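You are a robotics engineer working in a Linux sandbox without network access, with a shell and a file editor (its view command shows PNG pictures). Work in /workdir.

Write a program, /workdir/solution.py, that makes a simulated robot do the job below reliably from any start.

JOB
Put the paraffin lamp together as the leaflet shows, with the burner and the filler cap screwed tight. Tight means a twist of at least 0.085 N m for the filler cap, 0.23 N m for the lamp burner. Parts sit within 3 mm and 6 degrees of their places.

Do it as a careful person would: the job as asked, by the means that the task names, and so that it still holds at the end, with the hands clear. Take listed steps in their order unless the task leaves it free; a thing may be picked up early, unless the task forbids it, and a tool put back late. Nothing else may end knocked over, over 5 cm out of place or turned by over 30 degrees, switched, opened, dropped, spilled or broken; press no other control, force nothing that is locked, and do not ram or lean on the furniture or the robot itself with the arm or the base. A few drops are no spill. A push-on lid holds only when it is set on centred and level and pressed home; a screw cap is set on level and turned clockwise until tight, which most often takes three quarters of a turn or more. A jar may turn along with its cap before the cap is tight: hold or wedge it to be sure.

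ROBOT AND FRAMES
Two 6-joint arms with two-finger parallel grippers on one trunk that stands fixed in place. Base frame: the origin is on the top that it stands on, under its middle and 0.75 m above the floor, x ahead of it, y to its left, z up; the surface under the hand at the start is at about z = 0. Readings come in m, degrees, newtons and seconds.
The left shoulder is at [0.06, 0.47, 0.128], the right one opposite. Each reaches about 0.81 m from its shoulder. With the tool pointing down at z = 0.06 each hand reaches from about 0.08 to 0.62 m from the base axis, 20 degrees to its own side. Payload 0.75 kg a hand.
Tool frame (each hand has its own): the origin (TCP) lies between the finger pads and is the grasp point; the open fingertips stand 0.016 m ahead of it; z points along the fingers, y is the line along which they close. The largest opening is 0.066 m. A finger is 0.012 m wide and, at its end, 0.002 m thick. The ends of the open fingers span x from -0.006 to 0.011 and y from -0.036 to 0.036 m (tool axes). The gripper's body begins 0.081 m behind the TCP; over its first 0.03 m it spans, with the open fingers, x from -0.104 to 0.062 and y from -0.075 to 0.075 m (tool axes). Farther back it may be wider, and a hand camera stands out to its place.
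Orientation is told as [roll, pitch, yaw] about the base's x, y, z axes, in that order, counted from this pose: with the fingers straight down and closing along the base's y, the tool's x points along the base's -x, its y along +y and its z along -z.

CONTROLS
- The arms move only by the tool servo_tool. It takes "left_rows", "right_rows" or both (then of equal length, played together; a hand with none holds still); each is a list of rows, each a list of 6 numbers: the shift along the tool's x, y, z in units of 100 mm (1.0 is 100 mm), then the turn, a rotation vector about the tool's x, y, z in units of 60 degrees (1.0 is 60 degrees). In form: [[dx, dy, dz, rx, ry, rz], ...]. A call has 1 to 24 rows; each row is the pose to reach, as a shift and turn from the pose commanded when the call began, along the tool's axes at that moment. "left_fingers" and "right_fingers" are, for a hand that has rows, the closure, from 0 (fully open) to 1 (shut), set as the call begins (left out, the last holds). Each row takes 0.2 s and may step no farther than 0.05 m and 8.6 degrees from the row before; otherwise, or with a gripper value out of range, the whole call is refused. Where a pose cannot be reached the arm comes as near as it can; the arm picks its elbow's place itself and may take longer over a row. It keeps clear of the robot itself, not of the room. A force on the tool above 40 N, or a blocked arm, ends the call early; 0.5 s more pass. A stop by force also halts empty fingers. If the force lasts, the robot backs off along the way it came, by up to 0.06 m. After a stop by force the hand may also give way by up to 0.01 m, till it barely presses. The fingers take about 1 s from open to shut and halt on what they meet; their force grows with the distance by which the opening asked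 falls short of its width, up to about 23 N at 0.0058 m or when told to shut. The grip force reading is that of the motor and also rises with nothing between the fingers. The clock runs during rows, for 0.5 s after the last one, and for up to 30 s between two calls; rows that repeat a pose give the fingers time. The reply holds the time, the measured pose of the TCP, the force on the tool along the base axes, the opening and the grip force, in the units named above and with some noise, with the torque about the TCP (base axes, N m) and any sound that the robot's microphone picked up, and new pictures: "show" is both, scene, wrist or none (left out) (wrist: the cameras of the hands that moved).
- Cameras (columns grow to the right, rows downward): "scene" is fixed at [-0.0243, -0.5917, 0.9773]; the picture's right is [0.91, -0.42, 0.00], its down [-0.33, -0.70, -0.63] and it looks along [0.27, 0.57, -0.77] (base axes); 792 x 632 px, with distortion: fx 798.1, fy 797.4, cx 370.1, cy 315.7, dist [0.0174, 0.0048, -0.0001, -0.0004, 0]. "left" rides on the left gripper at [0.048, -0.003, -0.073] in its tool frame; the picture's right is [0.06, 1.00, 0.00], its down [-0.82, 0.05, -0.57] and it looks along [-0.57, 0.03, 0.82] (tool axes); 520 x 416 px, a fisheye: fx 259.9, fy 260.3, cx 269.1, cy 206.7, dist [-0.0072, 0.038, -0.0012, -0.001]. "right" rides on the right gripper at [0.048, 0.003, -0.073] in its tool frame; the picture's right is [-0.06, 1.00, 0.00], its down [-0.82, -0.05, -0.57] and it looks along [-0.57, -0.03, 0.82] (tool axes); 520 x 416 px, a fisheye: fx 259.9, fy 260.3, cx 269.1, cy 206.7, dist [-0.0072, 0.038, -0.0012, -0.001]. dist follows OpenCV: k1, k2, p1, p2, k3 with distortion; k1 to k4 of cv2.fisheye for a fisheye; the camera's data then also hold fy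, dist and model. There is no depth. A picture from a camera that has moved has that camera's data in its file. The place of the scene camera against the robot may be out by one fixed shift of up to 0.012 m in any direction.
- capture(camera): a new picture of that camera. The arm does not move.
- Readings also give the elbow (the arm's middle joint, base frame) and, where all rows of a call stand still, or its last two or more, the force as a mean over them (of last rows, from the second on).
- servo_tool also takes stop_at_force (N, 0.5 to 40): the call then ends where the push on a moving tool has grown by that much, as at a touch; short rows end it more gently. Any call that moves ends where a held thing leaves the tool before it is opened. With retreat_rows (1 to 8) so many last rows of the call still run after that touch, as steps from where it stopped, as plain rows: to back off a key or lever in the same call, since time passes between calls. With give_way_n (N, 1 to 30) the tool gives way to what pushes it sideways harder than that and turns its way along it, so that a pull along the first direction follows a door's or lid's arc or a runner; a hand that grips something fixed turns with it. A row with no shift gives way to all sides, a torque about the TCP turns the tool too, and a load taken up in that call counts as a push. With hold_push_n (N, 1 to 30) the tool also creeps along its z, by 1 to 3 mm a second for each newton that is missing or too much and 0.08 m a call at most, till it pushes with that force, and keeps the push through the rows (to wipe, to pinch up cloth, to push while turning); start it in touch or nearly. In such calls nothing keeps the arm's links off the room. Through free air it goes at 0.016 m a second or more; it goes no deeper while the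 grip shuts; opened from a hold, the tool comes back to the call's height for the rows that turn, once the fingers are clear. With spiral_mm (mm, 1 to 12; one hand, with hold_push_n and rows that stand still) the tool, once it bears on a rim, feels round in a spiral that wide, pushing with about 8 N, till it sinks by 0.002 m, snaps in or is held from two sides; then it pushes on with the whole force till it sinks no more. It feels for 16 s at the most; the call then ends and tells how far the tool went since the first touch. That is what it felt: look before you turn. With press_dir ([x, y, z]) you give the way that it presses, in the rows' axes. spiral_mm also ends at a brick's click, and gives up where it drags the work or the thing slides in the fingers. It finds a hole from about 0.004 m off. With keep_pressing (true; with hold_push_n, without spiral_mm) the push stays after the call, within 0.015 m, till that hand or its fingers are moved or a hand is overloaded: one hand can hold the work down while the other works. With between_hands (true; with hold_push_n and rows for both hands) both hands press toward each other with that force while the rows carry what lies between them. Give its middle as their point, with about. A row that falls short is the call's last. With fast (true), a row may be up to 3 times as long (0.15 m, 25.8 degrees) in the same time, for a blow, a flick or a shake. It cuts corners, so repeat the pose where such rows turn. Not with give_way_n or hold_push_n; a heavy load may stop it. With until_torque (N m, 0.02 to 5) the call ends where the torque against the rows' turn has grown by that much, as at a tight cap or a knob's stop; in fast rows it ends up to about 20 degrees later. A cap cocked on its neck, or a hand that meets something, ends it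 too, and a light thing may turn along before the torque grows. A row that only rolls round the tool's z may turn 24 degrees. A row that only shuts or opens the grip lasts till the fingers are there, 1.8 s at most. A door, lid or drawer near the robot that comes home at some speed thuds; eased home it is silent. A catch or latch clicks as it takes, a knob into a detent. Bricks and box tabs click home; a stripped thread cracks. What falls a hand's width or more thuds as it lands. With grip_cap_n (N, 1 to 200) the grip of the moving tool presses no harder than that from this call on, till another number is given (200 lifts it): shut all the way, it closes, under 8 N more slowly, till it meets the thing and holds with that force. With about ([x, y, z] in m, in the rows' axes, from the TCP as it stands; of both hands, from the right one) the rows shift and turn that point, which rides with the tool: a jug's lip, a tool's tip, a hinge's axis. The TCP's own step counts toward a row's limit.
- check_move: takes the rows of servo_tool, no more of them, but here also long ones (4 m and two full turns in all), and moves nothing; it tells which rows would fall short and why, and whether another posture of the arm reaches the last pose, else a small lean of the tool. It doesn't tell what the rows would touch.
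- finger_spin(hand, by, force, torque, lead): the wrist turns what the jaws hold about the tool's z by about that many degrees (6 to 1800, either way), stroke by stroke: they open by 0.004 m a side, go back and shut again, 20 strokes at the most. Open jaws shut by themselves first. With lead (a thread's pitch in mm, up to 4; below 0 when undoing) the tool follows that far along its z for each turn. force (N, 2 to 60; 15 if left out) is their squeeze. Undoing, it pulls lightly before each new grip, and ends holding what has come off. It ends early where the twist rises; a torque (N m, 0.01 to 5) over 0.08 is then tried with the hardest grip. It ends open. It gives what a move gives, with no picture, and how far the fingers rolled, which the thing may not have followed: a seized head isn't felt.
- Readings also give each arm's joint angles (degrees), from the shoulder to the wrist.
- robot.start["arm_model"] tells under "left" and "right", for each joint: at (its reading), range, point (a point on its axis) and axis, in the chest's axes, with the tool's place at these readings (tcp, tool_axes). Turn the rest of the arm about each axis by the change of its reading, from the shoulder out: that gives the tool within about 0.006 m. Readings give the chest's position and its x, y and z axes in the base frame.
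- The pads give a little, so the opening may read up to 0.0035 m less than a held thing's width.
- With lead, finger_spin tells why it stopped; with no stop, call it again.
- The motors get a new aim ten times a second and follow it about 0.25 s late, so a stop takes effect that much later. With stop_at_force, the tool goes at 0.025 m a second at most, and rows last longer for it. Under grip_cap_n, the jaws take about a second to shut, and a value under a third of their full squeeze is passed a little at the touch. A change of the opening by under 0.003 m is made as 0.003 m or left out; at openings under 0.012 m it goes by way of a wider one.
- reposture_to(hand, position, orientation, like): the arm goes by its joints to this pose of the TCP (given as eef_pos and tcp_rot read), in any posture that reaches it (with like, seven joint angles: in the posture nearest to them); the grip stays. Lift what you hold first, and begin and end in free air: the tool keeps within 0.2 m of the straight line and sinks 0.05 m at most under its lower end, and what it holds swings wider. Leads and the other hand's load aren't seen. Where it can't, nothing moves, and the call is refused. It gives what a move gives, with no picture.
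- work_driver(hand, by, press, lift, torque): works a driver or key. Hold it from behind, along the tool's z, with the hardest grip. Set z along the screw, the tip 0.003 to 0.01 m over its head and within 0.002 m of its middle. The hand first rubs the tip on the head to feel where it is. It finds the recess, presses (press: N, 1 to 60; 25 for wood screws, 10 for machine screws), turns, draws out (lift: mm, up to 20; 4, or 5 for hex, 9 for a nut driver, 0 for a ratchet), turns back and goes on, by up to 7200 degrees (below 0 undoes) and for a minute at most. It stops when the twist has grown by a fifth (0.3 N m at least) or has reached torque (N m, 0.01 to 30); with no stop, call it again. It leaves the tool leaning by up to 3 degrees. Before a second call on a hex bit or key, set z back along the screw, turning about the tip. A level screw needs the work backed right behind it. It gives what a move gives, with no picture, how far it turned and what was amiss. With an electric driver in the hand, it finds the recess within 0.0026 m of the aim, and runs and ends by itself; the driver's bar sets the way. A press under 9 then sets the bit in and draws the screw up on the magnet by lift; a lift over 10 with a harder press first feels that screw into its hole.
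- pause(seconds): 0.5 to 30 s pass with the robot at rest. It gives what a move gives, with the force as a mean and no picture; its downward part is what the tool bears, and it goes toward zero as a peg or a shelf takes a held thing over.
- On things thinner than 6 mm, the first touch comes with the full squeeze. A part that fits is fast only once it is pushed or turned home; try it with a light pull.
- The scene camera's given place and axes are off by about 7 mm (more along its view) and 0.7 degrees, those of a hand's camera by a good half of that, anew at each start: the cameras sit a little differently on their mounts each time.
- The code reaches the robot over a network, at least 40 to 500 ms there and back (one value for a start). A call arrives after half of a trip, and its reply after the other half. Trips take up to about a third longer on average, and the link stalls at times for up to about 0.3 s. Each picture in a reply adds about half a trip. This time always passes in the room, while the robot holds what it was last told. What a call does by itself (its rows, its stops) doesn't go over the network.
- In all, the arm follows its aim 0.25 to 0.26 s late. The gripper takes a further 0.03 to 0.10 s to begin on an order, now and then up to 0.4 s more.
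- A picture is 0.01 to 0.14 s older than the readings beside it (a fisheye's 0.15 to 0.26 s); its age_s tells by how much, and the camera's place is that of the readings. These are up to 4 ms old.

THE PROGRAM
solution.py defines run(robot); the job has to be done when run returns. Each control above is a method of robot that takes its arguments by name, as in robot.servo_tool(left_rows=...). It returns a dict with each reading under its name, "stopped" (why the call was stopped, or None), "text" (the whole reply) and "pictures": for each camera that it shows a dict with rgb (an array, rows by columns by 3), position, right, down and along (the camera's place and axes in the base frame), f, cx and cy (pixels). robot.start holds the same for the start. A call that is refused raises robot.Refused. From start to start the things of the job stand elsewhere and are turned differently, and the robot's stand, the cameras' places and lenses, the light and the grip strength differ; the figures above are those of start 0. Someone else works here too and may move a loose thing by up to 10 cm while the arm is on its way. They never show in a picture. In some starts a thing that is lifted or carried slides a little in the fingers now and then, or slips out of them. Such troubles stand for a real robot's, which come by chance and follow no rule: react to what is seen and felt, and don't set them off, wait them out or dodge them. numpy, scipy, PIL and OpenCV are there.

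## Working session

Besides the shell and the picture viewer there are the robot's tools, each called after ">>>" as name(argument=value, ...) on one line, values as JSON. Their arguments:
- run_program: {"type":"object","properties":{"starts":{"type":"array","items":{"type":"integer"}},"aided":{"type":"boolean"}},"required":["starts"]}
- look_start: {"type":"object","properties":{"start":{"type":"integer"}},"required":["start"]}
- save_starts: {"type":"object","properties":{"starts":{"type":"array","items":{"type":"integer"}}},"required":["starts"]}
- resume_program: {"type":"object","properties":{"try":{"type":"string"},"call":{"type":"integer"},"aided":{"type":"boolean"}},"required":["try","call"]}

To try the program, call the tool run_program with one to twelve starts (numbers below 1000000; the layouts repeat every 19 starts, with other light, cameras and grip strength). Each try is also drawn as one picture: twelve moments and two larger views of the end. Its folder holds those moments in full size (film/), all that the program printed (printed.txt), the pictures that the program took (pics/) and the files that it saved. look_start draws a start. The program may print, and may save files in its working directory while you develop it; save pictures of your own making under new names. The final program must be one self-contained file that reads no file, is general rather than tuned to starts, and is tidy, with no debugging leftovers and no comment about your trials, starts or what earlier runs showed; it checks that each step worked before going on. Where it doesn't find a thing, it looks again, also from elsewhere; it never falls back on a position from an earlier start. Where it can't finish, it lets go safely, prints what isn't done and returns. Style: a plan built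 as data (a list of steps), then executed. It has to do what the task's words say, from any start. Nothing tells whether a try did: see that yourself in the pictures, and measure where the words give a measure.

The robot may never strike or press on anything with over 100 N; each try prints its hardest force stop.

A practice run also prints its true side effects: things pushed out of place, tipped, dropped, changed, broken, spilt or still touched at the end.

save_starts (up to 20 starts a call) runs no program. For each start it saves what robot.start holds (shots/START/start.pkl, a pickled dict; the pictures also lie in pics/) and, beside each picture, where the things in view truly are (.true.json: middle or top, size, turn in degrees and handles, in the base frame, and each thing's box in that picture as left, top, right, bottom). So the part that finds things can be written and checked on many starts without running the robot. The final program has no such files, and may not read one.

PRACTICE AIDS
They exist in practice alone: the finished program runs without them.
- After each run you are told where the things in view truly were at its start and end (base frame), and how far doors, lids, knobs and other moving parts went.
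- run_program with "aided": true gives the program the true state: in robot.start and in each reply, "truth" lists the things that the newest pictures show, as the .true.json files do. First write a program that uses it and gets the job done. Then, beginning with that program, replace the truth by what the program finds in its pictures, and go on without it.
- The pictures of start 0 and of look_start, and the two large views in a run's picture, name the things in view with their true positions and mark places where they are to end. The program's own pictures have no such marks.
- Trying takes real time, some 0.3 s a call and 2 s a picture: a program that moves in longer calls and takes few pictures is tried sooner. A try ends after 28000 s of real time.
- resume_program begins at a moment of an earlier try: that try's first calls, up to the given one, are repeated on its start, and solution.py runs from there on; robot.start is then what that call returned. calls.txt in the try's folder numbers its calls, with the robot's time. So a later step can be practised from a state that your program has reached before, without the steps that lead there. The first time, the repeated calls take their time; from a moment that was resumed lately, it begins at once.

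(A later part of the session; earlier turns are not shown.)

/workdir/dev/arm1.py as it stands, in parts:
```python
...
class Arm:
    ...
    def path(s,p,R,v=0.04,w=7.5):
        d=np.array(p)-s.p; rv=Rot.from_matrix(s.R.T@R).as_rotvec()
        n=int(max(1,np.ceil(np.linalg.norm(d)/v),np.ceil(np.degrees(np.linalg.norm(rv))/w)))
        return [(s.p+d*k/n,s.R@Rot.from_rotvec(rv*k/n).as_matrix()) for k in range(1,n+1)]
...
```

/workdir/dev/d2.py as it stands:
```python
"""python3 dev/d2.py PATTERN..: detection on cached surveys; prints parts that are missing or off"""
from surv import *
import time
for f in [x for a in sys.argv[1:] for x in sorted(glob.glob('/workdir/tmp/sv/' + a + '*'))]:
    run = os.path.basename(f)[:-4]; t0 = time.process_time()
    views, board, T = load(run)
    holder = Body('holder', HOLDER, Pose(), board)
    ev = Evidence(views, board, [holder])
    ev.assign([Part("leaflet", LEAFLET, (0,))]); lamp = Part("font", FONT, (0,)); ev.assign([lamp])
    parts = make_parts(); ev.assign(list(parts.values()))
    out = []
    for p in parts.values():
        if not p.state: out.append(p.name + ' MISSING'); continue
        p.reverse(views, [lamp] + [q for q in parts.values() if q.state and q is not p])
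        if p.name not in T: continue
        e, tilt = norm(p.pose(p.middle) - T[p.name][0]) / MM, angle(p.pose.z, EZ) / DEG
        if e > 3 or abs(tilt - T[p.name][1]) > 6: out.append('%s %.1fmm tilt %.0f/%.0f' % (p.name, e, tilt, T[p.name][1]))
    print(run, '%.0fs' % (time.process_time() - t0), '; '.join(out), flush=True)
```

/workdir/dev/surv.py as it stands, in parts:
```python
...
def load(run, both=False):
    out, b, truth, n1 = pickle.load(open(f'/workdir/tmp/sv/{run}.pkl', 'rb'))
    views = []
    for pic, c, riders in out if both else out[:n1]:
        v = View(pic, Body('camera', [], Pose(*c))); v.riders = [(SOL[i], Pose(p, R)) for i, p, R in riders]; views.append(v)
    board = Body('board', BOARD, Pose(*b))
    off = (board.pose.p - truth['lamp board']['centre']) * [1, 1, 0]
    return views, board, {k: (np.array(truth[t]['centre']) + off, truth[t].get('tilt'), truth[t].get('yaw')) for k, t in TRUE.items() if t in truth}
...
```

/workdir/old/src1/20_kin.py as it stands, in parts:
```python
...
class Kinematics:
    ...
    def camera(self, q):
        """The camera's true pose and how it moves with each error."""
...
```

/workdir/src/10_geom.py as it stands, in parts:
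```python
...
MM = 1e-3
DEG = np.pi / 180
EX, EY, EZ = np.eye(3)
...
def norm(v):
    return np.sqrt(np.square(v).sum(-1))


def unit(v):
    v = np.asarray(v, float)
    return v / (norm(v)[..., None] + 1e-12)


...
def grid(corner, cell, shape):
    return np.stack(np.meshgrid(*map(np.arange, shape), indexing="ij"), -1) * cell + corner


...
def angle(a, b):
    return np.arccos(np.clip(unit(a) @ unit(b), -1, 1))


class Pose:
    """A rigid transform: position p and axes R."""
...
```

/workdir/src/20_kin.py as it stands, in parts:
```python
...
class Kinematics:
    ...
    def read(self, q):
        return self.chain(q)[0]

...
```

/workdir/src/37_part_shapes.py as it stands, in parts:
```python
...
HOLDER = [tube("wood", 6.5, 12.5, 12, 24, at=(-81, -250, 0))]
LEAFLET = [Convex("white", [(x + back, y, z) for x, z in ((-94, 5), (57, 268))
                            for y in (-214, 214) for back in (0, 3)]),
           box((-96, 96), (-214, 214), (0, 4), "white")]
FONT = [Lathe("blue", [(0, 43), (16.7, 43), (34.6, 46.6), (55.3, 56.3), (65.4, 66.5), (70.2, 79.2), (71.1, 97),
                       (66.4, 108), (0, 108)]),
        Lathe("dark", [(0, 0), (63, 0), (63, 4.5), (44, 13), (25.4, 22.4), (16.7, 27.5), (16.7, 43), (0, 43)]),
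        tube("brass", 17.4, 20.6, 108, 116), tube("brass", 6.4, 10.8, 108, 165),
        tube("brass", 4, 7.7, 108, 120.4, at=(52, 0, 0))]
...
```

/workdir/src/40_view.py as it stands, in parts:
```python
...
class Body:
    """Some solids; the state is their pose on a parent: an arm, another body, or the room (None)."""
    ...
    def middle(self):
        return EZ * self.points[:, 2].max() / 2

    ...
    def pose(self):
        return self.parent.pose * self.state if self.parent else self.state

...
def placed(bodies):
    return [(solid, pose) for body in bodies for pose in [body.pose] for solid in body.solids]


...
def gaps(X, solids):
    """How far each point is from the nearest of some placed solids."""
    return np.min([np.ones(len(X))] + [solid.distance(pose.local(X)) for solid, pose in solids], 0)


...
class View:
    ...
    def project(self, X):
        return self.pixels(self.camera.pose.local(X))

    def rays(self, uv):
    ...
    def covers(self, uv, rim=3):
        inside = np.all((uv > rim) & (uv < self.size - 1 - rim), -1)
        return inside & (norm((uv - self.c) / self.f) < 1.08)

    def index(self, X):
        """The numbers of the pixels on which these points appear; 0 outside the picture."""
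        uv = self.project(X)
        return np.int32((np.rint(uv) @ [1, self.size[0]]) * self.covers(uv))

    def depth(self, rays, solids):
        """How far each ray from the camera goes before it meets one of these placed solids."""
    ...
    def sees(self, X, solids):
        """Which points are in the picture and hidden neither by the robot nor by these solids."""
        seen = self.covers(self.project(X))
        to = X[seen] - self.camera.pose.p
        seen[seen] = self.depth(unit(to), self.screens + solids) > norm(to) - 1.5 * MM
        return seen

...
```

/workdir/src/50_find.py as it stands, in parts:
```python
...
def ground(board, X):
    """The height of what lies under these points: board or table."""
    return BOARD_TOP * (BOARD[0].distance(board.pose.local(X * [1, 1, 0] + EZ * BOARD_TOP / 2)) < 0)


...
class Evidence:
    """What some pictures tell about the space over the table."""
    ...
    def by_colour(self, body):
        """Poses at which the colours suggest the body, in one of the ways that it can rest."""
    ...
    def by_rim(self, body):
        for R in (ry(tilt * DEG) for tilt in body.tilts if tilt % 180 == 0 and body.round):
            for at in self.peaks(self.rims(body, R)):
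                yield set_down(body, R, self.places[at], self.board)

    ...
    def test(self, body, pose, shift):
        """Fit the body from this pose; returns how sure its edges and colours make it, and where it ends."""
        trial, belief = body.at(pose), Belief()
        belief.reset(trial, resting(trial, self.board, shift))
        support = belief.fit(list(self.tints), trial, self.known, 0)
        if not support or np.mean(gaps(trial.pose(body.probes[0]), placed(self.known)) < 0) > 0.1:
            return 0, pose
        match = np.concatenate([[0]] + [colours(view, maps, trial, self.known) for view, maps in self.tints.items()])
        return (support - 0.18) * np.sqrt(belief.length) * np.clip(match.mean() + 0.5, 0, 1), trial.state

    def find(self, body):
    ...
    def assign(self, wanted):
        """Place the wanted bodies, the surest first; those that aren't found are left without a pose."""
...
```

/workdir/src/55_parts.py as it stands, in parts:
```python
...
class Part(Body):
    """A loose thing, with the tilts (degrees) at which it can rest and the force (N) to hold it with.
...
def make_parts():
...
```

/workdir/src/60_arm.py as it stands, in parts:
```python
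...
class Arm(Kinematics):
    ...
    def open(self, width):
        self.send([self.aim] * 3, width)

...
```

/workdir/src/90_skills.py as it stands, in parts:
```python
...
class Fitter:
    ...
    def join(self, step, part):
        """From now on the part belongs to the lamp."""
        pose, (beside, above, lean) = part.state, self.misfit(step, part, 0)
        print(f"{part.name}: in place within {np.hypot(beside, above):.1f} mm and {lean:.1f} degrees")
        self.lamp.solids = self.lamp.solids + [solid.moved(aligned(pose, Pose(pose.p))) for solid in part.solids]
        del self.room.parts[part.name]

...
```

```bash
cd /workdir && export OMP_NUM_THREADS=1; (python3 dev/surv.py 046_start23 046_start24 > tmp/s1.txt 2>&1 & python3 dev/surv.py 046_start25 045 > tmp/s2.txt 2>&1; wait); cat tmp/s1.txt tmp/s2.txt; cat > dev/d3.py <<'EOF'
"""scores of cap and spreader at each other's true places"""
from surv import *
for f in [x for a in sys.argv[1:] for x in sorted(glob.glob('/workdir/tmp/sv/' + a + '*'))]:
    run = os.path.basename(f)[:-4]
    views, board, T = load(run)
    holder = Body('holder', HOLDER, Pose(), board)
    ev = Evidence(views, board, [holder])
    ev.assign([Part("leaflet", LEAFLET, (0,))]); ev.assign([Part("font", FONT, (0,))])
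    parts = make_parts(); two=[parts.pop('filler cap'), parts.pop('flame spreader')]; ev.assign(list(parts.values()))
    out=[]
    for b in two:
        trials=[ev.test(b,g,s) for g in ev.by_colour(b) for s in (4,8)]+[ev.test(b,g,4) for g in ev.by_rim(b)]
        for o in two:
            near=[(s,angle(p.z,EZ)/DEG) for s,p in trials if norm((p(b.middle)-T[o.name][0])[:2])<.022]
            out.append('%s@%s(%d) %.1f/%.0f'%(b.name[-3:],o.name[-3:],T[o.name][1],*max(near+[(0,0)])))
    print(run,' | '.join(out),flush=True)
EOF
(python3 dev/d3.py 046 > tmp/d2a.txt 2>&1 &  python3 dev/d3.py 043 > tmp/d2b.txt 2>&1; wait); cat tmp/d2a.txt tmp/d2b.txt
```

```text
046_start236 cap@cap(180) 7.9/180 | cap@der(71) 3.1/90 | der@cap(180) 4.9/180 | der@der(71) 2.3/180
046_start239 cap@cap(180) 7.3/180 | cap@der(90) 1.9/90 | der@cap(180) 4.3/180 | der@der(90) 3.5/90
046_start246 cap@cap(0) 3.0/0 | cap@der(90) 4.8/92 | der@cap(0) 2.7/30 | der@der(90) 8.6/90
046_start248 cap@cap(0) 11.7/6 | cap@der(0) 9.6/16 | der@cap(0) 6.5/173 | der@der(0) 9.1/1
046_start251 cap@cap(180) 6.6/180 | cap@der(0) 9.3/8 | der@cap(180) 4.6/180 | der@der(0) 7.9/2
046_start253 cap@cap(0) 8.8/8 | cap@der(0) 6.0/43 | der@cap(0) 4.2/13 | der@der(0) 7.0/1
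046_start255 cap@cap(40) 6.9/51 | cap@der(180) 7.5/0 | der@cap(40) 4.6/148 | der@der(180) 4.2/180
046_start256 cap@cap(40) 6.9/33 | cap@der(0) 3.4/78 | der@cap(40) 3.8/24 | der@der(0) 7.7/3
043_start228 cap@cap(180) 10.4/0 | cap@der(90) 1.8/89 | der@cap(180) 4.3/180 | der@der(90) 5.1/90
043_start229 cap@cap(39) 7.6/26 | cap@der(180) 6.6/0 | der@cap(39) 3.1/147 | der@der(180) 4.8/180
043_start234 cap@cap(0) 9.4/8 | cap@der(180) 5.0/0 | der@cap(0) 7.4/12 | der@der(180) 3.4/180
043_start236 cap@cap(41) 6.5/137 | cap@der(180) 5.4/0 | der@cap(41) 2.6/136 | der@der(180) 6.9/180
043_start237 cap@cap(37) 8.3/42 | cap@der(0) 8.3/12 | der@cap(37) 4.6/148 | der@der(0) 8.9/2
043_start239 cap@cap(180) 7.3/180 | cap@der(90) 3.3/91 | der@cap(180) 4.5/180 | der@der(90) 1.2/89
043_start242 cap@cap(41) 8.7/140 | cap@der(180) 7.6/0 | der@cap(41) 3.0/136 | der@der(180) 9.0/180
043_start243 cap@cap(180) 12.0/0 | cap@der(90) 3.3/90 | der@cap(180) 5.7/180 | der@der(90) 5.6/90
```

```bash
cd /workdir && export OMP_NUM_THREADS=1; cat > dev/d4.py <<'EOF'
"""section-wise colour votes of the spreader at its own place and at the cap's"""
from surv import *
def sections(ev,b,pose):
    t=b.at(pose); X,tints=b.probes; W=pose(X); k=np.minimum((X[:,2]/b.middle[2]*1.5).astype(int),2); out=[[],[],[]]
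    for v,m in ev.tints.items():
        seen,at=v.sees(W,placed({t,*ev.known})),v.index(W)
        for i in np.flatnonzero(seen): out[k[i]].append(float(m[tints[i]][at[i]]))
    return ' '.join('%.1f(%d)'%(np.mean(o or [0]),len(o)) for o in out)
for f in [x for a in sys.argv[1:] for x in sorted(glob.glob('/workdir/tmp/sv/' + a + '*'))]:
    run = os.path.basename(f)[:-4]
    views, board, T = load(run)
    holder = Body('holder', HOLDER, Pose(), board)
    ev = Evidence(views, board, [holder])
    ev.assign([Part("leaflet", LEAFLET, (0,))]); ev.assign([Part("font", FONT, (0,))])
    parts = make_parts(); two=[parts.pop('filler cap'), parts.pop('flame spreader')]; ev.assign(list(parts.values()))
    out=[]; b=two[1]
    trials=[ev.test(b,g,s) for g in ev.by_colour(b) for s in (4,8)]+[ev.test(b,g,4) for g in ev.by_rim(b)]
    for o in two[::-1]:
        near=[(s,p) for s,p in trials if norm((p(b.middle)-T[o.name][0])[:2])<.022]
        if near:
            s,p=max(near,key=lambda t:t[0]); out.append('@%s(%d) %.1f/%.0f %s'%(o.name[-3:],T[o.name][1],s,angle(p.z,EZ)/DEG,sections(ev,b,p)))
    print(run[:3],run[9:],' | '.join(out),flush=True)
EOF
(python3 dev/d4.py 046 039 > tmp/d2a.txt 2>&1 &  python3 dev/d4.py 043 045 > tmp/d2b.txt 2>&1; wait); cat tmp/d2a.txt tmp/d2b.txt
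```

```text
046 236 @der(71) 2.3/180 0.5(28) 1.0(38) 0.2(36) | @cap(180) 4.9/180 0.1(33) 0.9(84) 0.7(101)
046 239 @der(90) 3.5/90 0.9(50) 0.8(45) 0.8(97) | @cap(180) 4.3/180 -0.3(68) 1.0(100) 0.7(121)
046 246 @der(90) 8.6/90 0.7(47) 0.9(48) 0.8(91) | @cap(0) 2.7/30 0.0(0) 1.0(8) 0.7(84)
046 248 @der(0) 9.1/1 0.8(15) 0.4(17) 0.8(209) | @cap(0) 6.5/173 0.6(55) 1.0(82) 0.9(98)
046 251 @der(0) 7.9/2 0.8(20) 0.8(16) 1.0(180) | @cap(180) 4.6/180 1.0(15) 1.0(46) 0.9(55)
046 253 @der(0) 7.0/1 0.9(31) 0.7(15) 0.9(188) | @cap(0) 4.2/13 -0.5(41) 0.7(23) 0.8(189)
046 255 @der(180) 4.2/180 1.0(21) 1.0(54) 0.7(51) | @cap(40) 4.6/148 0.7(53) 1.0(68) 0.8(91)
046 256 @der(0) 7.7/3 -0.2(35) 0.4(16) 0.7(231) | @cap(40) 3.8/24 -0.9(8) 0.9(14) 0.9(103)
039 112 @der(0) 11.5/1 0.3(33) 0.2(21) 0.7(210) | @cap(180) 3.4/180 0.3(46) 1.0(74) 0.3(50)
039 131 @der(0) 11.4/1 0.3(24) 0.6(18) 0.8(186) | @cap(180) 4.5/180 -0.1(46) 1.0(75) 0.7(64)
039 60 @der(0) 11.5/0 0.8(32) 0.2(23) 0.9(234) | @cap(0) 4.4/180 -0.3(67) 1.0(115) 0.9(119)
039 64 @der(90) 5.6/90 0.9(36) 0.6(20) 0.9(125) | @cap(0) 5.0/20 0.5(15) 0.5(14) 0.6(203)
039 67 @der(0) 10.4/0 0.2(39) 0.5(21) 0.9(219) | @cap(0) 8.4/9 -0.4(16) 0.6(24) 1.0(204)
039 80 @der(0) 9.5/0 0.9(31) 0.6(12) 1.0(166) | @cap(180) 3.5/180 -0.1(52) 0.9(70) 0.8(90)
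039 99 @der(0) 6.6/0 0.9(30) 0.4(12) 0.9(158) | @cap(180) 4.1/180 -0.2(52) 0.9(94) 0.9(103)
043 228 @der(90) 5.1/90 0.9(51) 1.0(17) 0.8(130) | @cap(180) 4.3/180 0.2(48) 1.0(77) 0.8(65)
043 229 @der(180) 4.8/180 1.0(27) 1.0(34) 0.2(12) | @cap(39) 3.1/147 0.4(71) 1.0(85) 0.8(98)
043 234 @der(180) 3.4/180 1.0(15) 0.7(25) 0.8(43) | @cap(0) 7.4/12 -0.7(35) 0.8(20) 0.9(184)
043 236 @der(180) 6.9/180 0.9(52) 0.9(45) 0.6(38) | @cap(41) 2.6/136 -1.0(21) 0.8(51) 0.8(108)
043 237 @der(0) 8.9/2 0.9(31) 0.7(18) 0.8(211) | @cap(37) 4.6/148 0.5(63) 1.0(94) 0.8(107)
043 239 @der(90) 1.2/89 -0.8(44) 0.7(29) 0.8(122) | @cap(180) 4.5/180 -0.3(64) 1.0(98) 0.8(118)
043 242 @der(180) 9.0/180 1.0(50) 0.9(73) 0.6(68) | @cap(41) 3.0/136 -1.0(45) 0.6(106) 0.8(151)
043 243 @der(90) 5.6/90 0.8(20) 1.0(10) 0.8(64) | @cap(180) 5.7/180 -0.1(35) 1.0(60) 0.7(37)
045 245 @der(0) 9.0/0 0.5(28) 0.4(12) 0.7(197) | @cap(180) 2.2/180 -0.2(36) 0.9(48) 0.6(53)
045 247 @der(0) 9.6/0 0.9(23) 0.7(12) 1.0(177) | @cap(0) 3.9/180 -0.3(46) 0.7(77) 0.9(65)
045 249 @der(0) 13.0/0 0.5(39) 0.6(27) 1.0(240) | @cap(0) 4.3/180 0.1(49) 0.9(75) 1.0(73)
045 250 @der(0) 11.6/0 0.7(33) 0.6(20) 1.0(276) | @cap(0) 4.5/180 -0.2(56) 1.0(90) 0.8(80)
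045 252 @der(0) 10.3/0 0.5(42) 0.4(14) 1.0(207) | @cap(0) 4.0/180 0.6(54) 0.9(69) 1.0(71)
045 254 @der(90) 5.4/91 0.9(48) 0.8(48) 0.9(113) | @cap(0) 4.9/169 0.5(77) 0.7(100) 0.8(107)
045 257 @der(0) 12.4/0 0.4(25) 0.4(22) 0.9(219) | @cap(0) 8.5/11 -0.4(14) 0.4(22) 0.9(204)
045 259 @der(0) 7.0/0 0.3(10) 0.4(9) 0.8(90) | @cap(0) 4.0/180 0.0(44) 0.9(78) 0.6(92)
```

```bash
cd /workdir && export OMP_NUM_THREADS=1; cat > dev/d5.py <<'EOF'
"""dump all trials of cap and spreader near either true place, with features -> tmp/tr/RUN.pkl"""
from surv import *
os.makedirs('/workdir/tmp/tr',exist_ok=True)
def feats(ev,b,pose):
    t=b.at(pose); X,tints=b.probes; W=pose(X); k=np.minimum((X[:,2]/b.middle[2]*1.5).astype(int),2); out=[[],[],[]]
    for v,m in ev.tints.items():
        seen,at=v.sees(W,placed({t,*ev.known})),v.index(W)
        for i in np.flatnonzero(seen): out[k[i]].append(float(m[tints[i]][at[i]]))
    P=pose(b.points); gap=min(P[:,2].min(),gaps(P,placed([ev.board])).min())/MM
    cover=0; area=0
    for v,m in ev.tints.items():
        c=v.project(pose(b.middle))
        if not v.covers(c): continue
        sc=v.f[0]/norm(pose(b.middle)-v.camera.pose.p); r=int(.025*sc)+1
        uv=grid(np.rint(c)-r,1,(2*r+1,2*r+1)).reshape(-1,2); uv=uv[v.covers(uv)]
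        hit=np.isfinite(v.depth(v.rays(uv),placed([t]))); at=(uv[hit]@[1,v.size[0]]).astype(int)
        cover+=(np.float64(m['brass'][at])*ev.open[v].ravel()[at]).sum(); area+=ev.open[v].ravel()[at].sum()
    return gap,[(np.sum(o),len(o)) for o in out],cover,area
for f in [x for a in sys.argv[1:] for x in sorted(glob.glob('/workdir/tmp/sv/' + a + '*'))]:
    run = os.path.basename(f)[:-4]
    views, board, T = load(run)
    holder = Body('holder', HOLDER, Pose(), board)
    ev = Evidence(views, board, [holder])
    ev.assign([Part("leaflet", LEAFLET, (0,))]); ev.assign([Part("font", FONT, (0,))])
    parts = make_parts(); two=[parts.pop('filler cap'), parts.pop('flame spreader')]; ev.assign(list(parts.values()))
    out=[]
    for b in two:
        trials=[ev.test(b,g,s) for g in ev.by_colour(b) for s in (4,8)]+[ev.test(b,g,4) for g in ev.by_rim(b)]
        for s,p in trials:
            if s>1.5:
                d=[norm((p(b.middle)-T[o.name][0])[:2]) for o in two]
                at=two[np.argmin(d)].name if min(d)<.022 else 'else'
                out.append((b.name,at,s,angle(p.z,EZ)/DEG,T[at][1] if at in T else -1,*feats(ev,b,p)))
    pickle.dump(out,open(f'/workdir/tmp/tr/{run}.pkl','wb'))
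EOF
(python3 dev/d5.py 046 039 > tmp/d2a.txt 2>&1 &  python3 dev/d5.py 043 045 > tmp/d2b.txt 2>&1; wait); cat tmp/d2a.txt tmp/d2b.txt; cat > dev/d6.py <<'EOF'
import pickle,glob,numpy as np,sys
def score(t,mode):
    n,at,s,tilt,tt,gap,sec,cover,area=t
    if mode>=1: s=s/(1+(gap/6)**4)
    if mode>=2: s=s*np.clip(min(a/(b+5) for a,b in sec)+.8,.3,1)
    return s
mode=int(sys.argv[1])
for f in sorted(glob.glob('/workdir/tmp/tr/*')):
    R=pickle.load(open(f,'rb')); out=[]
    for n,at in (('filler cap','filler cap'),('flame spreader','filler cap'),('flame spreader','flame spreader'),('filler cap','flame spreader')):
        c=[t for t in R if t[0]==n and t[1]==at]
        if c:
            t=max(c,key=lambda t:score(t,mode)); out.append('%s@%s %4.1f/%3.0f g%3.0f c%4.0f'%(n[-3:],at[-3:],score(t,mode),t[3],t[5],t[7]))
        else: out.append(' '*27)
    print(f[-16:-13],f[-7:-4],' | '.join(out))
EOF
python3 dev/d6.py 1
```

```text
039 112 cap@cap  8.4/  0 g -0 c 791 | der@cap  3.4/180 g -0 c 762 | der@der 11.5/  1 g -0 c1126 | cap@der  1.6/ 22 g  5 c 674
039 131 cap@cap  8.9/  0 g -0 c 786 | der@cap  4.5/180 g -1 c 704 | der@der 11.4/  1 g -1 c1010 | cap@der  2.0/ 18 g  5 c 650
/03 t60 cap@cap 11.4/  0 g -0 c1357 | der@cap  4.4/180 g -1 c1219 | der@der 11.5/  0 g -0 c1617 |                            
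/03 t64 cap@cap 11.3/  4 g -1 c1100 | der@cap  4.0/171 g -4 c1004 | der@der  5.6/ 90 g  0 c1092 | cap@der  4.1/ 90 g -0 c 641
/03 t67 cap@cap 12.6/  2 g  1 c1576 | der@cap  5.2/175 g -1 c1398 | der@der 10.4/  0 g  0 c1409 |                            
/03 t80 cap@cap  9.8/180 g -0 c1529 | der@cap  3.5/180 g -1 c1309 | der@der  9.5/  0 g  0 c1532 | cap@der  2.4/ 17 g -3 c 612
/03 t99 cap@cap  7.5/180 g -0 c 979 | der@cap  4.1/180 g -0 c 860 | der@der  6.6/  0 g -0 c 826 | cap@der  1.9/ 40 g  0 c 484
043 228 cap@cap 10.4/  0 g -0 c1045 | der@cap  4.3/180 g -1 c1028 | der@der  5.1/ 90 g  0 c1094 | cap@der  1.8/ 89 g  0 c 822
043 229 cap@cap  7.6/ 26 g -1 c 965 | der@cap  2.8/147 g -3 c 849 | der@der  4.8/180 g -0 c 372 | cap@der  6.6/  0 g -0 c 346
043 234 cap@cap  9.3/  8 g -2 c1173 | der@cap  4.5/164 g -1 c 792 | der@der  3.4/180 g  0 c 265 | cap@der  5.0/  0 g -0 c 350
043 236 cap@cap  6.2/139 g -1 c 628 | der@cap  2.6/136 g -0 c 378 | der@der  6.9/180 g -0 c 530 | cap@der  5.4/  0 g  0 c 425
043 237 cap@cap  8.2/ 42 g -2 c 799 | der@cap  4.6/148 g -2 c 755 | der@der  8.9/  2 g -1 c 996 | cap@der  2.8/ 45 g  6 c 669
043 239 cap@cap  7.3/180 g  1 c 938 | der@cap  4.5/180 g  0 c 861 |                             | cap@der  3.3/ 91 g -1 c 533
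043 242 cap@cap  8.7/140 g -0 c1050 | der@cap  3.0/136 g  0 c 586 | der@der  9.0/180 g -0 c1398 | cap@der  7.6/  0 g  0 c1336
043 243 cap@cap 12.0/  0 g -0 c 853 | der@cap  5.7/180 g -0 c 771 | der@der  5.6/ 90 g -0 c 538 | cap@der  3.3/ 90 g -0 c 319
045 245 cap@cap  3.7/  0 g  0 c 538 | der@cap  2.2/180 g  0 c 491 | der@der  9.0/  0 g  0 c 817 | cap@der  2.9/  6 g  0 c 442
045 247 cap@cap 10.9/  0 g -0 c 598 | der@cap  3.9/180 g -1 c 517 | der@der  9.6/  0 g -0 c1246 |                            
045 249 cap@cap 10.9/  4 g -0 c 971 | der@cap  4.3/180 g -1 c 888 | der@der 13.0/  0 g  0 c1798 |                            
045 250 cap@cap 11.5/  0 g  0 c1031 | der@cap  4.5/180 g -0 c 942 | der@der 11.6/  0 g -0 c1635 |                            
045 252 cap@cap 10.0/  0 g -0 c1036 | der@cap  4.0/180 g -1 c 969 | der@der 10.3/  0 g  0 c1332 | cap@der  1.8/ 88 g -0 c 761
045 254 cap@cap 10.2/  7 g -1 c1041 | der@cap  3.8/170 g -4 c 954 | der@der  5.4/ 91 g -0 c1038 | cap@der  2.7/ 90 g -0 c 635
045 257 cap@cap 11.1/  4 g -0 c1221 | der@cap  4.3/176 g -1 c1131 | der@der 12.4/  0 g -0 c1358 | cap@der  1.5/ 84 g -0 c 756
045 259 cap@cap  8.9/  0 g  0 c 833 | der@cap  4.0/180 g -1 c 772 | der@der  7.0/  0 g -0 c 566 | cap@der  1.6/  0 g -0 c 387
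046 236 cap@cap  7.9/180 g -0 c 801 | der@cap  4.9/180 g -0 c 784 | der@der  2.3/180 g  0 c 413 | cap@der  3.1/ 90 g  0 c 282
046 239 cap@cap  7.3/180 g  0 c 915 | der@cap  4.3/180 g -0 c 864 | der@der  3.5/ 90 g -1 c 846 | cap@der  1.9/ 90 g -0 c 545
046 246 cap@cap  3.0/  0 g -0 c  71 | der@cap  2.1/163 g  2 c  37 | der@der  8.6/ 90 g  0 c1780 | cap@der  4.8/ 92 g -0 c1174
046 248 cap@cap 11.7/  6 g -1 c1069 | der@cap  6.5/173 g -1 c1018 | der@der  9.1/  1 g  0 c1256 | cap@der  5.2/ 23 g  4 c 876
046 251 cap@cap  6.6/180 g  0 c 597 | der@cap  4.6/180 g -0 c 470 | der@der  7.9/  2 g  1 c1257 | cap@der  3.0/ 20 g  5 c 893
046 253 cap@cap  8.2/  8 g -3 c 756 | der@cap  3.0/172 g -4 c 658 | der@der  7.0/  1 g -0 c1085 | cap@der  4.1/ 44 g  3 c 565
046 255 cap@cap  6.9/ 51 g -2 c 638 | der@cap  4.3/148 g -3 c 573 | der@der  4.2/180 g -0 c 475 | cap@der  7.5/  0 g  0 c 457
046 256 cap@cap  6.9/ 33 g  0 c 664 | der@cap  3.7/ 78 g -1 c 554 | der@der  7.7/  3 g  1 c 747 | cap@der  0.4/ 78 g 10 c 345
```

```bash
cd /workdir && export OMP_NUM_THREADS=1; python3 - <<'EOF'
s=open('dev/d5.py').read()
a=s.index("    cover=0; area=0"); b=s.index("for f in [x")
s=s[:a]+'''    ends=[]
    for sign,z0 in ((-1,0),(1,2*b.middle[2])):
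        E=pose(np.array([[x,y,z0+sign*d] for d in (.008,.012,.016) for x,y in ((0,0),(.002,0),(-.002,0),(0,.002),(0,-.002))]))
        E=E[E[:,2]>ground(ev.board,E)+MM]; votes=[]
        for v,m in ev.tints.items():
            if not len(E): break
            free=v.sees(E,[])&np.isinf(v.depth(unit(E-v.camera.pose.p),placed([t])))&ev.open[v].ravel()[v.index(E)]
            votes+=list(np.float64(m['brass'][v.index(E)[free]]))
        ends.append(np.sum(votes)/(len(votes)+10))
    return gap,[(np.sum(o),len(o)) for o in out],100*max(ends),0
'''+s[b:]
open('dev/d5.py','w').write(s)
EOF
(python3 dev/d5.py 046 039 > tmp/d2a.txt 2>&1 &  python3 dev/d5.py 043 045 > tmp/d2b.txt 2>&1; wait); cat tmp/d2a.txt tmp/d2b.txt; python3 dev/d6.py 1
```

```text
/workdir/dev/d5.py:17: DeprecationWarning: Conversion of an array with ndim > 0 to a scalar is deprecated, and will error in future. Ensure you extract a single element from your array before performing this operation. (Deprecated NumPy 1.25.)
  votes+=list(np.float64(m['brass'][v.index(E)[free]]))
Traceback (most recent call last):
  File "/workdir/dev/d5.py", line 34, in <module>
    out.append((b.name,at,s,angle(p.z,EZ)/DEG,T[at][1] if at in T else -1,*feats(ev,b,p)))
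                                                                           ~~~~~^^^^^^^^
  File "/workdir/dev/d5.py", line 17, in feats
    votes+=list(np.float64(m['brass'][v.index(E)[free]]))
           ~~~~^^^^^^^^^^^^^^^^^^^^^^^^^^^^^^^^^^^^^^^^^^
TypeError: 'numpy.float64' object is not iterable
/workdir/dev/d5.py:17: DeprecationWarning: Conversion of an array with ndim > 0 to a scalar is deprecated, and will error in future. Ensure you extract a single element from your array before performing this operation. (Deprecated NumPy 1.25.)
  votes+=list(np.float64(m['brass'][v.index(E)[free]]))
Traceback (most recent call last):
  File "/workdir/dev/d5.py", line 34, in <module>
    out.append((b.name,at,s,angle(p.z,EZ)/DEG,T[at][1] if at in T else -1,*feats(ev,b,p)))
                                                                           ~~~~~^^^^^^^^
  File "/workdir/dev/d5.py", line 17, in feats
    votes+=list(np.float64(m['brass'][v.index(E)[free]]))
           ~~~~^^^^^^^^^^^^^^^^^^^^^^^^^^^^^^^^^^^^^^^^^^
TypeError: 'numpy.float64' object is not iterable
039 112 cap@cap  8.4/  0 g -0 c 791 | der@cap  3.4/180 g -0 c 762 | der@der 11.5/  1 g -0 c1126 | cap@der  1.6/ 22 g  5 c 674
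039 131 cap@cap  8.9/  0 g -0 c 786 | der@cap  4.5/180 g -1 c 704 | der@der 11.4/  1 g -1 c1010 | cap@der  2.0/ 18 g  5 c 650
/03 t60 cap@cap 11.4/  0 g -0 c1357 | der@cap  4.4/180 g -1 c1219 | der@der 11.5/  0 g -0 c1617 |                            
/03 t64 cap@cap 11.3/  4 g -1 c1100 | der@cap  4.0/171 g -4 c1004 | der@der  5.6/ 90 g  0 c1092 | cap@der  4.1/ 90 g -0 c 641
/03 t67 cap@cap 12.6/  2 g  1 c1576 | der@cap  5.2/175 g -1 c1398 | der@der 10.4/  0 g  0 c1409 |                            
/03 t80 cap@cap  9.8/180 g -0 c1529 | der@cap  3.5/180 g -1 c1309 | der@der  9.5/  0 g  0 c1532 | cap@der  2.4/ 17 g -3 c 612
/03 t99 cap@cap  7.5/180 g -0 c 979 | der@cap  4.1/180 g -0 c 860 | der@der  6.6/  0 g -0 c 826 | cap@der  1.9/ 40 g  0 c 484
043 228 cap@cap 10.4/  0 g -0 c1045 | der@cap  4.3/180 g -1 c1028 | der@der  5.1/ 90 g  0 c1094 | cap@der  1.8/ 89 g  0 c 822
043 229 cap@cap  7.6/ 26 g -1 c 965 | der@cap  2.8/147 g -3 c 849 | der@der  4.8/180 g -0 c 372 | cap@der  6.6/  0 g -0 c 346
043 234 cap@cap  9.3/  8 g -2 c1173 | der@cap  4.5/164 g -1 c 792 | der@der  3.4/180 g  0 c 265 | cap@der  5.0/  0 g -0 c 350
043 236 cap@cap  6.2/139 g -1 c 628 | der@cap  2.6/136 g -0 c 378 | der@der  6.9/180 g -0 c 530 | cap@der  5.4/  0 g  0 c 425
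043 237 cap@cap  8.2/ 42 g -2 c 799 | der@cap  4.6/148 g -2 c 755 | der@der  8.9/  2 g -1 c 996 | cap@der  2.8/ 45 g  6 c 669
043 239 cap@cap  7.3/180 g  1 c 938 | der@cap  4.5/180 g  0 c 861 |                             | cap@der  3.3/ 91 g -1 c 533
043 242 cap@cap  8.7/140 g -0 c1050 | der@cap  3.0/136 g  0 c 586 | der@der  9.0/180 g -0 c1398 | cap@der  7.6/  0 g  0 c1336
043 243 cap@cap 12.0/  0 g -0 c 853 | der@cap  5.7/180 g -0 c 771 | der@der  5.6/ 90 g -0 c 538 | cap@der  3.3/ 90 g -0 c 319
045 245 cap@cap  3.7/  0 g  0 c 538 | der@cap  2.2/180 g  0 c 491 | der@der  9.0/  0 g  0 c 817 | cap@der  2.9/  6 g  0 c 442
045 247 cap@cap 10.9/  0 g -0 c 598 | der@cap  3.9/180 g -1 c 517 | der@der  9.6/  0 g -0 c1246 |                            
045 249 cap@cap 10.9/  4 g -0 c 971 | der@cap  4.3/180 g -1 c 888 | der@der 13.0/  0 g  0 c1798 |                            
045 250 cap@cap 11.5/  0 g  0 c1031 | der@cap  4.5/180 g -0 c 942 | der@der 11.6/  0 g -0 c1635 |                            
045 252 cap@cap 10.0/  0 g -0 c1036 | der@cap  4.0/180 g -1 c 969 | der@der 10.3/  0 g  0 c1332 | cap@der  1.8/ 88 g -0 c 761
045 254 cap@cap 10.2/  7 g -1 c1041 | der@cap  3.8/170 g -4 c 954 | der@der  5.4/ 91 g -0 c1038 | cap@der  2.7/ 90 g -0 c 635
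045 257 cap@cap 11.1/  4 g -0 c1221 | der@cap  4.3/176 g -1 c1131 | der@der 12.4/  0 g -0 c1358 | cap@der  1.5/ 84 g -0 c 756
045 259 cap@cap  8.9/  0 g  0 c 833 | der@cap  4.0/180 g -1 c 772 | der@der  7.0/  0 g -0 c 566 | cap@der  1.6/  0 g -0 c 387
046 236 cap@cap  7.9/180 g -0 c 801 | der@cap  4.9/180 g -0 c 784 | der@der  2.3/180 g  0 c 413 | cap@der  3.1/ 90 g  0 c 282
046 239 cap@cap  7.3/180 g  0 c 915 | der@cap  4.3/180 g -0 c 864 | der@der  3.5/ 90 g -1 c 846 | cap@der  1.9/ 90 g -0 c 545
046 246 cap@cap  3.0/  0 g -0 c  71 | der@cap  2.1/163 g  2 c  37 | der@der  8.6/ 90 g  0 c1780 | cap@der  4.8/ 92 g -0 c1174
046 248 cap@cap 11.7/  6 g -1 c1069 | der@cap  6.5/173 g -1 c1018 | der@der  9.1/  1 g  0 c1256 | cap@der  5.2/ 23 g  4 c 876
046 251 cap@cap  6.6/180 g  0 c 597 | der@cap  4.6/180 g -0 c 470 | der@der  7.9/  2 g  1 c1257 | cap@der  3.0/ 20 g  5 c 893
046 253 cap@cap  8.2/  8 g -3 c 756 | der@cap  3.0/172 g -4 c 658 | der@der  7.0/  1 g -0 c1085 | cap@der  4.1/ 44 g  3 c 565
046 255 cap@cap  6.9/ 51 g -2 c 638 | der@cap  4.3/148 g -3 c 573 | der@der  4.2/180 g -0 c 475 | cap@der  7.5/  0 g  0 c 457
046 256 cap@cap  6.9/ 33 g  0 c 664 | der@cap  3.7/ 78 g -1 c 554 | der@der  7.7/  3 g  1 c 747 | cap@der  0.4/ 78 g 10 c 345
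```

```bash
cd /workdir && export OMP_NUM_THREADS=1; sed -i "s/votes+=list(np.float64(m\['brass'\]\[v.index(E)\[free\]\]))/votes+=m['brass'][v.index(E)[free]].tolist()/; s/if not len(E): break/if len(E)<2: break/" dev/d5.py; rm tmp/tr/*
(python3 dev/d5.py 046 039 > tmp/d2a.txt 2>&1 &  python3 dev/d5.py 043 045 > tmp/d2b.txt 2>&1; wait); tail -n 3 tmp/d2a.txt tmp/d2b.txt; python3 dev/d6.py 1 | sed 's/ g *-\?[0-9]*//g; s/  */ /g'
```

```text
==> tmp/d2a.txt <==

==> tmp/d2b.txt <==
039 112 cap@cap 8.4/ 0 c 43 | der@cap 3.4/180 c 0 | der@der 11.5/ 1 c 0 | cap@der 1.6/ 22 c 48
039 131 cap@cap 8.9/ 0 c 0 | der@cap 4.5/180 c 0 | der@der 11.4/ 1 c 0 | cap@der 2.0/ 18 c 44
/03 t60 cap@cap 11.4/ 0 c 0 | der@cap 4.4/180 c 0 | der@der 11.5/ 0 c 0 | 
/03 t64 cap@cap 11.3/ 4 c 0 | der@cap 4.0/171 c 0 | der@der 5.6/ 90 c -82 | cap@der 4.1/ 90 c 86
/03 t67 cap@cap 12.6/ 2 c 0 | der@cap 5.2/175 c 0 | der@der 10.4/ 0 c 0 | 
/03 t80 cap@cap 9.8/180 c 0 | der@cap 3.5/180 c 0 | der@der 9.5/ 0 c 0 | cap@der 2.4/ 17 c 26
/03 t99 cap@cap 7.5/180 c 0 | der@cap 4.1/180 c 0 | der@der 6.6/ 0 c 0 | cap@der 1.9/ 40 c 55
043 228 cap@cap 10.4/ 0 c 47 | der@cap 4.3/180 c 0 | der@der 5.1/ 90 c -82 | cap@der 1.8/ 89 c 3
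043 229 cap@cap 7.6/ 26 c 0 | der@cap 2.8/147 c 0 | der@der 4.8/180 c 0 | cap@der 6.6/ 0 c 52
043 234 cap@cap 9.3/ 8 c 0 | der@cap 4.5/164 c 0 | der@der 3.4/180 c 0 | cap@der 5.0/ 0 c 0
043 236 cap@cap 6.2/139 c 0 | der@cap 2.6/136 c 0 | der@der 6.9/180 c 0 | cap@der 5.4/ 0 c 47
043 237 cap@cap 8.2/ 42 c 0 | der@cap 4.6/148 c 0 | der@der 8.9/ 2 c 0 | cap@der 2.8/ 45 c -0
043 239 cap@cap 7.3/180 c 0 | der@cap 4.5/180 c 0 | | cap@der 3.3/ 91 c 86
043 242 cap@cap 8.7/140 c -62 | der@cap 3.0/136 c 0 | der@der 9.0/180 c 0 | cap@der 7.6/ 0 c 47
043 243 cap@cap 12.0/ 0 c 15 | der@cap 5.7/180 c 0 | der@der 5.6/ 90 c -74 | cap@der 3.3/ 90 c 75
045 245 cap@cap 3.7/ 0 c 0 | der@cap 2.2/180 c 0 | der@der 9.0/ 0 c 0 | cap@der 2.9/ 6 c 65
045 247 cap@cap 10.9/ 0 c 0 | der@cap 3.9/180 c 0 | der@der 9.6/ 0 c 0 | 
045 249 cap@cap 10.9/ 4 c 39 | der@cap 4.3/180 c 0 | der@der 13.0/ 0 c 0 | 
045 250 cap@cap 11.5/ 0 c 15 | der@cap 4.5/180 c 0 | der@der 11.6/ 0 c 0 | 
045 252 cap@cap 10.0/ 0 c 0 | der@cap 4.0/180 c 0 | der@der 10.3/ 0 c 0 | cap@der 1.8/ 88 c -42
045 254 cap@cap 10.2/ 7 c 0 | der@cap 3.8/170 c 0 | der@der 5.4/ 91 c -83 | cap@der 2.7/ 90 c 86
045 257 cap@cap 11.1/ 4 c 0 | der@cap 4.3/176 c 0 | der@der 12.4/ 0 c 1 | cap@der 1.5/ 84 c -30
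045 259 cap@cap 8.9/ 0 c 19 | der@cap 4.0/180 c 0 | der@der 7.0/ 0 c 0 | cap@der 1.6/ 0 c 29
046 236 cap@cap 7.9/180 c 9 | der@cap 4.9/180 c 0 | der@der 2.3/180 c 0 | cap@der 3.1/ 90 c 75
046 239 cap@cap 7.3/180 c 0 | der@cap 4.3/180 c 0 | der@der 3.5/ 90 c -62 | cap@der 1.9/ 90 c 86
046 246 cap@cap 3.0/ 0 c 0 | der@cap 2.1/163 c 0 | der@der 8.6/ 90 c -86 | cap@der 4.8/ 92 c 86
046 248 cap@cap 11.7/ 6 c 9 | der@cap 6.5/173 c 0 | der@der 9.1/ 1 c 2 | cap@der 5.2/ 23 c 22
046 251 cap@cap 6.6/180 c 0 | der@cap 4.6/180 c 0 | der@der 7.9/ 2 c 0 | cap@der 3.0/ 20 c 52
046 253 cap@cap 8.2/ 8 c 0 | der@cap 3.0/172 c 0 | der@der 7.0/ 1 c 0 | cap@der 4.1/ 44 c 33
046 255 cap@cap 6.9/ 51 c 39 | der@cap 4.3/148 c 0 | der@der 4.2/180 c 0 | cap@der 7.5/ 0 c 52
046 256 cap@cap 6.9/ 33 c 0 | der@cap 3.7/ 78 c -37 | der@der 7.7/ 3 c 0 | cap@der 0.4/ 78 c -20
```

```bash
cd /workdir && export OMP_NUM_THREADS=1; python3 - <<'EOF'
def sub(p, old, new):
    s=open(p).read(); assert s.count(old)==1, (p, old, s.count(old)); open(p,'w').write(s.replace(old,new))
sub('src/50_find.py', '''        """Fit the body from this pose; returns how sure its edges and colours make it, and where it ends."""''',
 '''        """Fit the body from this pose; returns how sure its edges, colours and footing make it, and where it ends."""''')
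sub('src/50_find.py', '''        return (support - 0.18) * np.sqrt(belief.length) * np.clip(match.mean() + 0.5, 0, 1), trial.state
''', '''        X = trial.pose(body.points)
        afloat = min(X[:, 2].min(), gaps(X, placed([self.board, *self.known])).min()) / (6 * MM)
        sure = (support - 0.18) * np.sqrt(belief.length) * np.clip(match.mean() + 0.5, 0, 1)
        return sure / (1 + afloat ** 4), trial.state
''')
s=open('dev/d2.py').read()
s=s.replace("if e > 3 or","if e > 4.5 or"); open('dev/d2.py','w').write(s)
EOF
(python3 dev/d2.py 046 039 041_start20 > tmp/d2a.txt 2>&1 &  python3 dev/d2.py 043 045  > tmp/d2b.txt 2>&1; wait); cat tmp/d2a.txt tmp/d2b.txt
```

```text
046_start236 37s flame spreader MISSING
046_start239 32s 
046_start246 41s filler cap MISSING
046_start248 26s 
046_start251 25s 
046_start253 30s 
046_start255 29s filler cap 141.7mm tilt 0/40; flame spreader 137.8mm tilt 148/180
046_start256 35s filler cap 1.5mm tilt 32/40
039_start112 26s chimney 5.3mm tilt 93/96
039_start131 28s 
039_start60 22s 
039_start64 24s 
039_start67 25s 
039_start80 23s 
039_start99 22s 
041_start206 22s 
041_start208 24s 
041_start209 20s 
043_start228 28s 
043_start229 29s filler cap 2.3mm tilt 26/39
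043_start234 40s filler cap 1.2mm tilt 7/0; flame spreader MISSING
043_start236 27s filler cap 1.6mm tilt 140/41
043_start237 26s filler cap 2.0mm tilt 26/37
043_start239 33s 
043_start242 25s filler cap 0.8mm tilt 140/41
043_start243 29s 
045_start245 30s 
045_start247 23s 
045_start249 23s 
045_start250 23s 
045_start252 22s 
045_start254 29s filler cap 1.9mm tilt 7/0
045_start257 23s 
045_start259 22s wick 4.8mm tilt 90/90
```

```bash
cd /workdir && for r in 236 248 256; do echo == $r; grep -B6 -A3 "STOPPED.*held thing left" runs/046_start$r/log.txt | grep -v "settled\|LET GO\|^[a-z]" | cut -c1-140; done; grep -h -A9 "LOCATED" runs/046_start256/log.txt | tail -n 10 | cut -c1-100 | grep shade;  grep -A7 "LOCATED" runs/046_start248/log.txt | grep "chimney\|cap" | cut -c1-100
```

```text
== 236
[1036 c485 1166s] plan burner
[1036 c485 1166s] CARRY burner left grip z 43 beta 11 cost 0.1+0.0 to seat q [ 79.9  -2.2 127.1  -7.7  50.4 -78.5] [61.7 16.8 77.2  1.6 73.6
[1042 c488 1178s]   see burner #62 sup 0.54 moved [-0.5 -0.9 -0.4] 3.4 terr [-0.8 -0.5 -1.6] tilt 17/18 yaw 70.0
[1046 c491 1186s]   see burner #63 sup 0.42 moved [0.3 0.5 0.2] 1.2 terr [-0.9 -0.4 -1.5] tilt 18/18 yaw 70.0
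[1049 c494 1193s]   shut left 57.4 20.2
[1050 c495 1193s] STOPPED servo_tool stopped in row 7 (left hand): the held thing left the tool; the commanded pose is now the measured one
[1051 c498 1198s]   misfit at 0 [182.8 -91.2  17. ] [-126.5 -132. ]
== 248
[556 c196 518s] plan filler cap
[557 c196 518s] CARRY filler cap left grip z 8 beta 11 cost 0.6+0.0 to seat q [ 57.3 -10.6 144.4  14.2  38.  -82.9] [64.7 28.7 65.4  0.6 73.
[563 c199 559s]   see filler cap #26 sup 0.38 moved [-0.4  0.3  2.6] 12.1 terr [0.4 3.  1.6] tilt 13/0 yaw -157.0
[568 c202 569s]   see filler cap #27 sup 0.52 moved [-0.   0.2 -1.6] 2.9 terr [0.4 2.8 0. ] tilt 11/0 yaw -157.0
[572 c205 577s]   shut left 24.2 23.7
[574 c206 577s] STOPPED servo_tool stopped in row 11 (left hand): the held thing left the tool; the commanded pose is now the measured one
[576 c209 582s]   misfit at 0 [285.4 -87.4  10.5] [-259.4 -119. ]
--
[1406 c797 1710s]   see chimney #100 sup 0.70 moved [0.2 0.6 0.1] 0.1 terr [0.2 0.  1. ] tilt 0/0 yaw -152.0
[1408 c799 1715s]   see chimney #101 sup 0.69 moved [ 0.   0.4 -0.5] 0.2 terr [0.3 0.3 0.5] tilt 0/0 yaw -152.0
[1411 c801 1719s]   shut left 38.4 23.5
[1414 c803 1722s]   see chimney #102 sup 0.67 moved [-0.2 -0.1  0.7] 0.2 terr [-0.7  0.   0.9] tilt 0/1 yaw -152.0
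[1414 c803 1722s]   route left 4
[1416 c804 1722s] STOPPED servo_tool stopped in row 7 (left hand): the held thing left the tool; the commanded pose is now the measured one
[1417 c807 1728s]   misfit at 0 [173.9  43.3  19.1] [-33.  170.7]
== 256
[1418 c800 1610s] plan shade
[1419 c800 1610s] CARRY shade left grip z 70 beta 34 cost 0.4+0.6 to seat q [ 27.2  -2.5 127.   31.8  29.4 -61. ] [ 70.3   3.9  86.7 -19.9  
[1423 c803 1618s]   see shade #108 sup 0.77 moved [0.2 0.6 0.3] 0.8 terr [0.2 1.3 0.5] tilt 0/0 yaw -80.0
[1427 c806 1625s]   see shade #109 sup 0.72 moved [-0.1  0.3  0.1] 0.1 terr [0.1 1.7 0.5] tilt 0/0 yaw -80.0
[1430 c808 1630s]   shut left 58.1 29.0
[1432 c809 1630s] STOPPED servo_tool stopped in row 10 (left hand): the held thing left the tool; the commanded pose is now the measured one
[1433 c812 1636s]   misfit at 0 [ 230.8 -138.2    0.6] [-207.8  100.5]
     shade [391.1 250.2  52.6] terr [0.3 0.4 0.6] tilt 0/0 yaw -82.0
[1480 c837 1703s] plan shade
[1480 c837 1703s] CARRY shade left grip z 70 beta 34 cost 0.4+0.6 to seat q [ 45.9  -2.1 126.6 -40.3
[1484 c840 1720s]   see shade #111 sup 0.77 moved [-0.8 -0.1  0.3] 0.2 terr [-0.5  0.2  0.8] tilt 0/
[1488 c843 1727s]   see shade #112 sup 0.78 moved [-0.1 -0.2 -0.1] 0.1 terr [-0.5 -0.   0.6] tilt 0/
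     filler cap [251.8 239.6  19.1] terr [-0.6  0.8  0.1] tilt 0/0 yaw 165.0
     filler cap [169.1 246.5  18.8] terr [-0.3  0.1 -0.2] tilt 5/0 yaw -157.0
     filler cap [169.9 246.9  18.2] terr [-0.5  0.  -0.8] tilt 5/0 yaw -157.0
     filler cap [135.9 246.8   7. ] terr [-1.2  1.3  0. ] tilt 180/180 yaw -22.0
     chimney [425.2 108.3  80.3] terr [ 0.  -0.7  1.3] tilt 0/0 yaw -161.0
[1467 c831 1797s] plan chimney
[1468 c831 1797s] CARRY chimney left grip z 112 beta 23 cost 0.2+0.2 to seat q [ 43.3  17.1  87.8   
[1473 c834 1818s]   see chimney #104 sup 0.70 moved [-0.2  0.5 -0.2] 0.1 terr [-0.1  0.   1.1] tilt 
```

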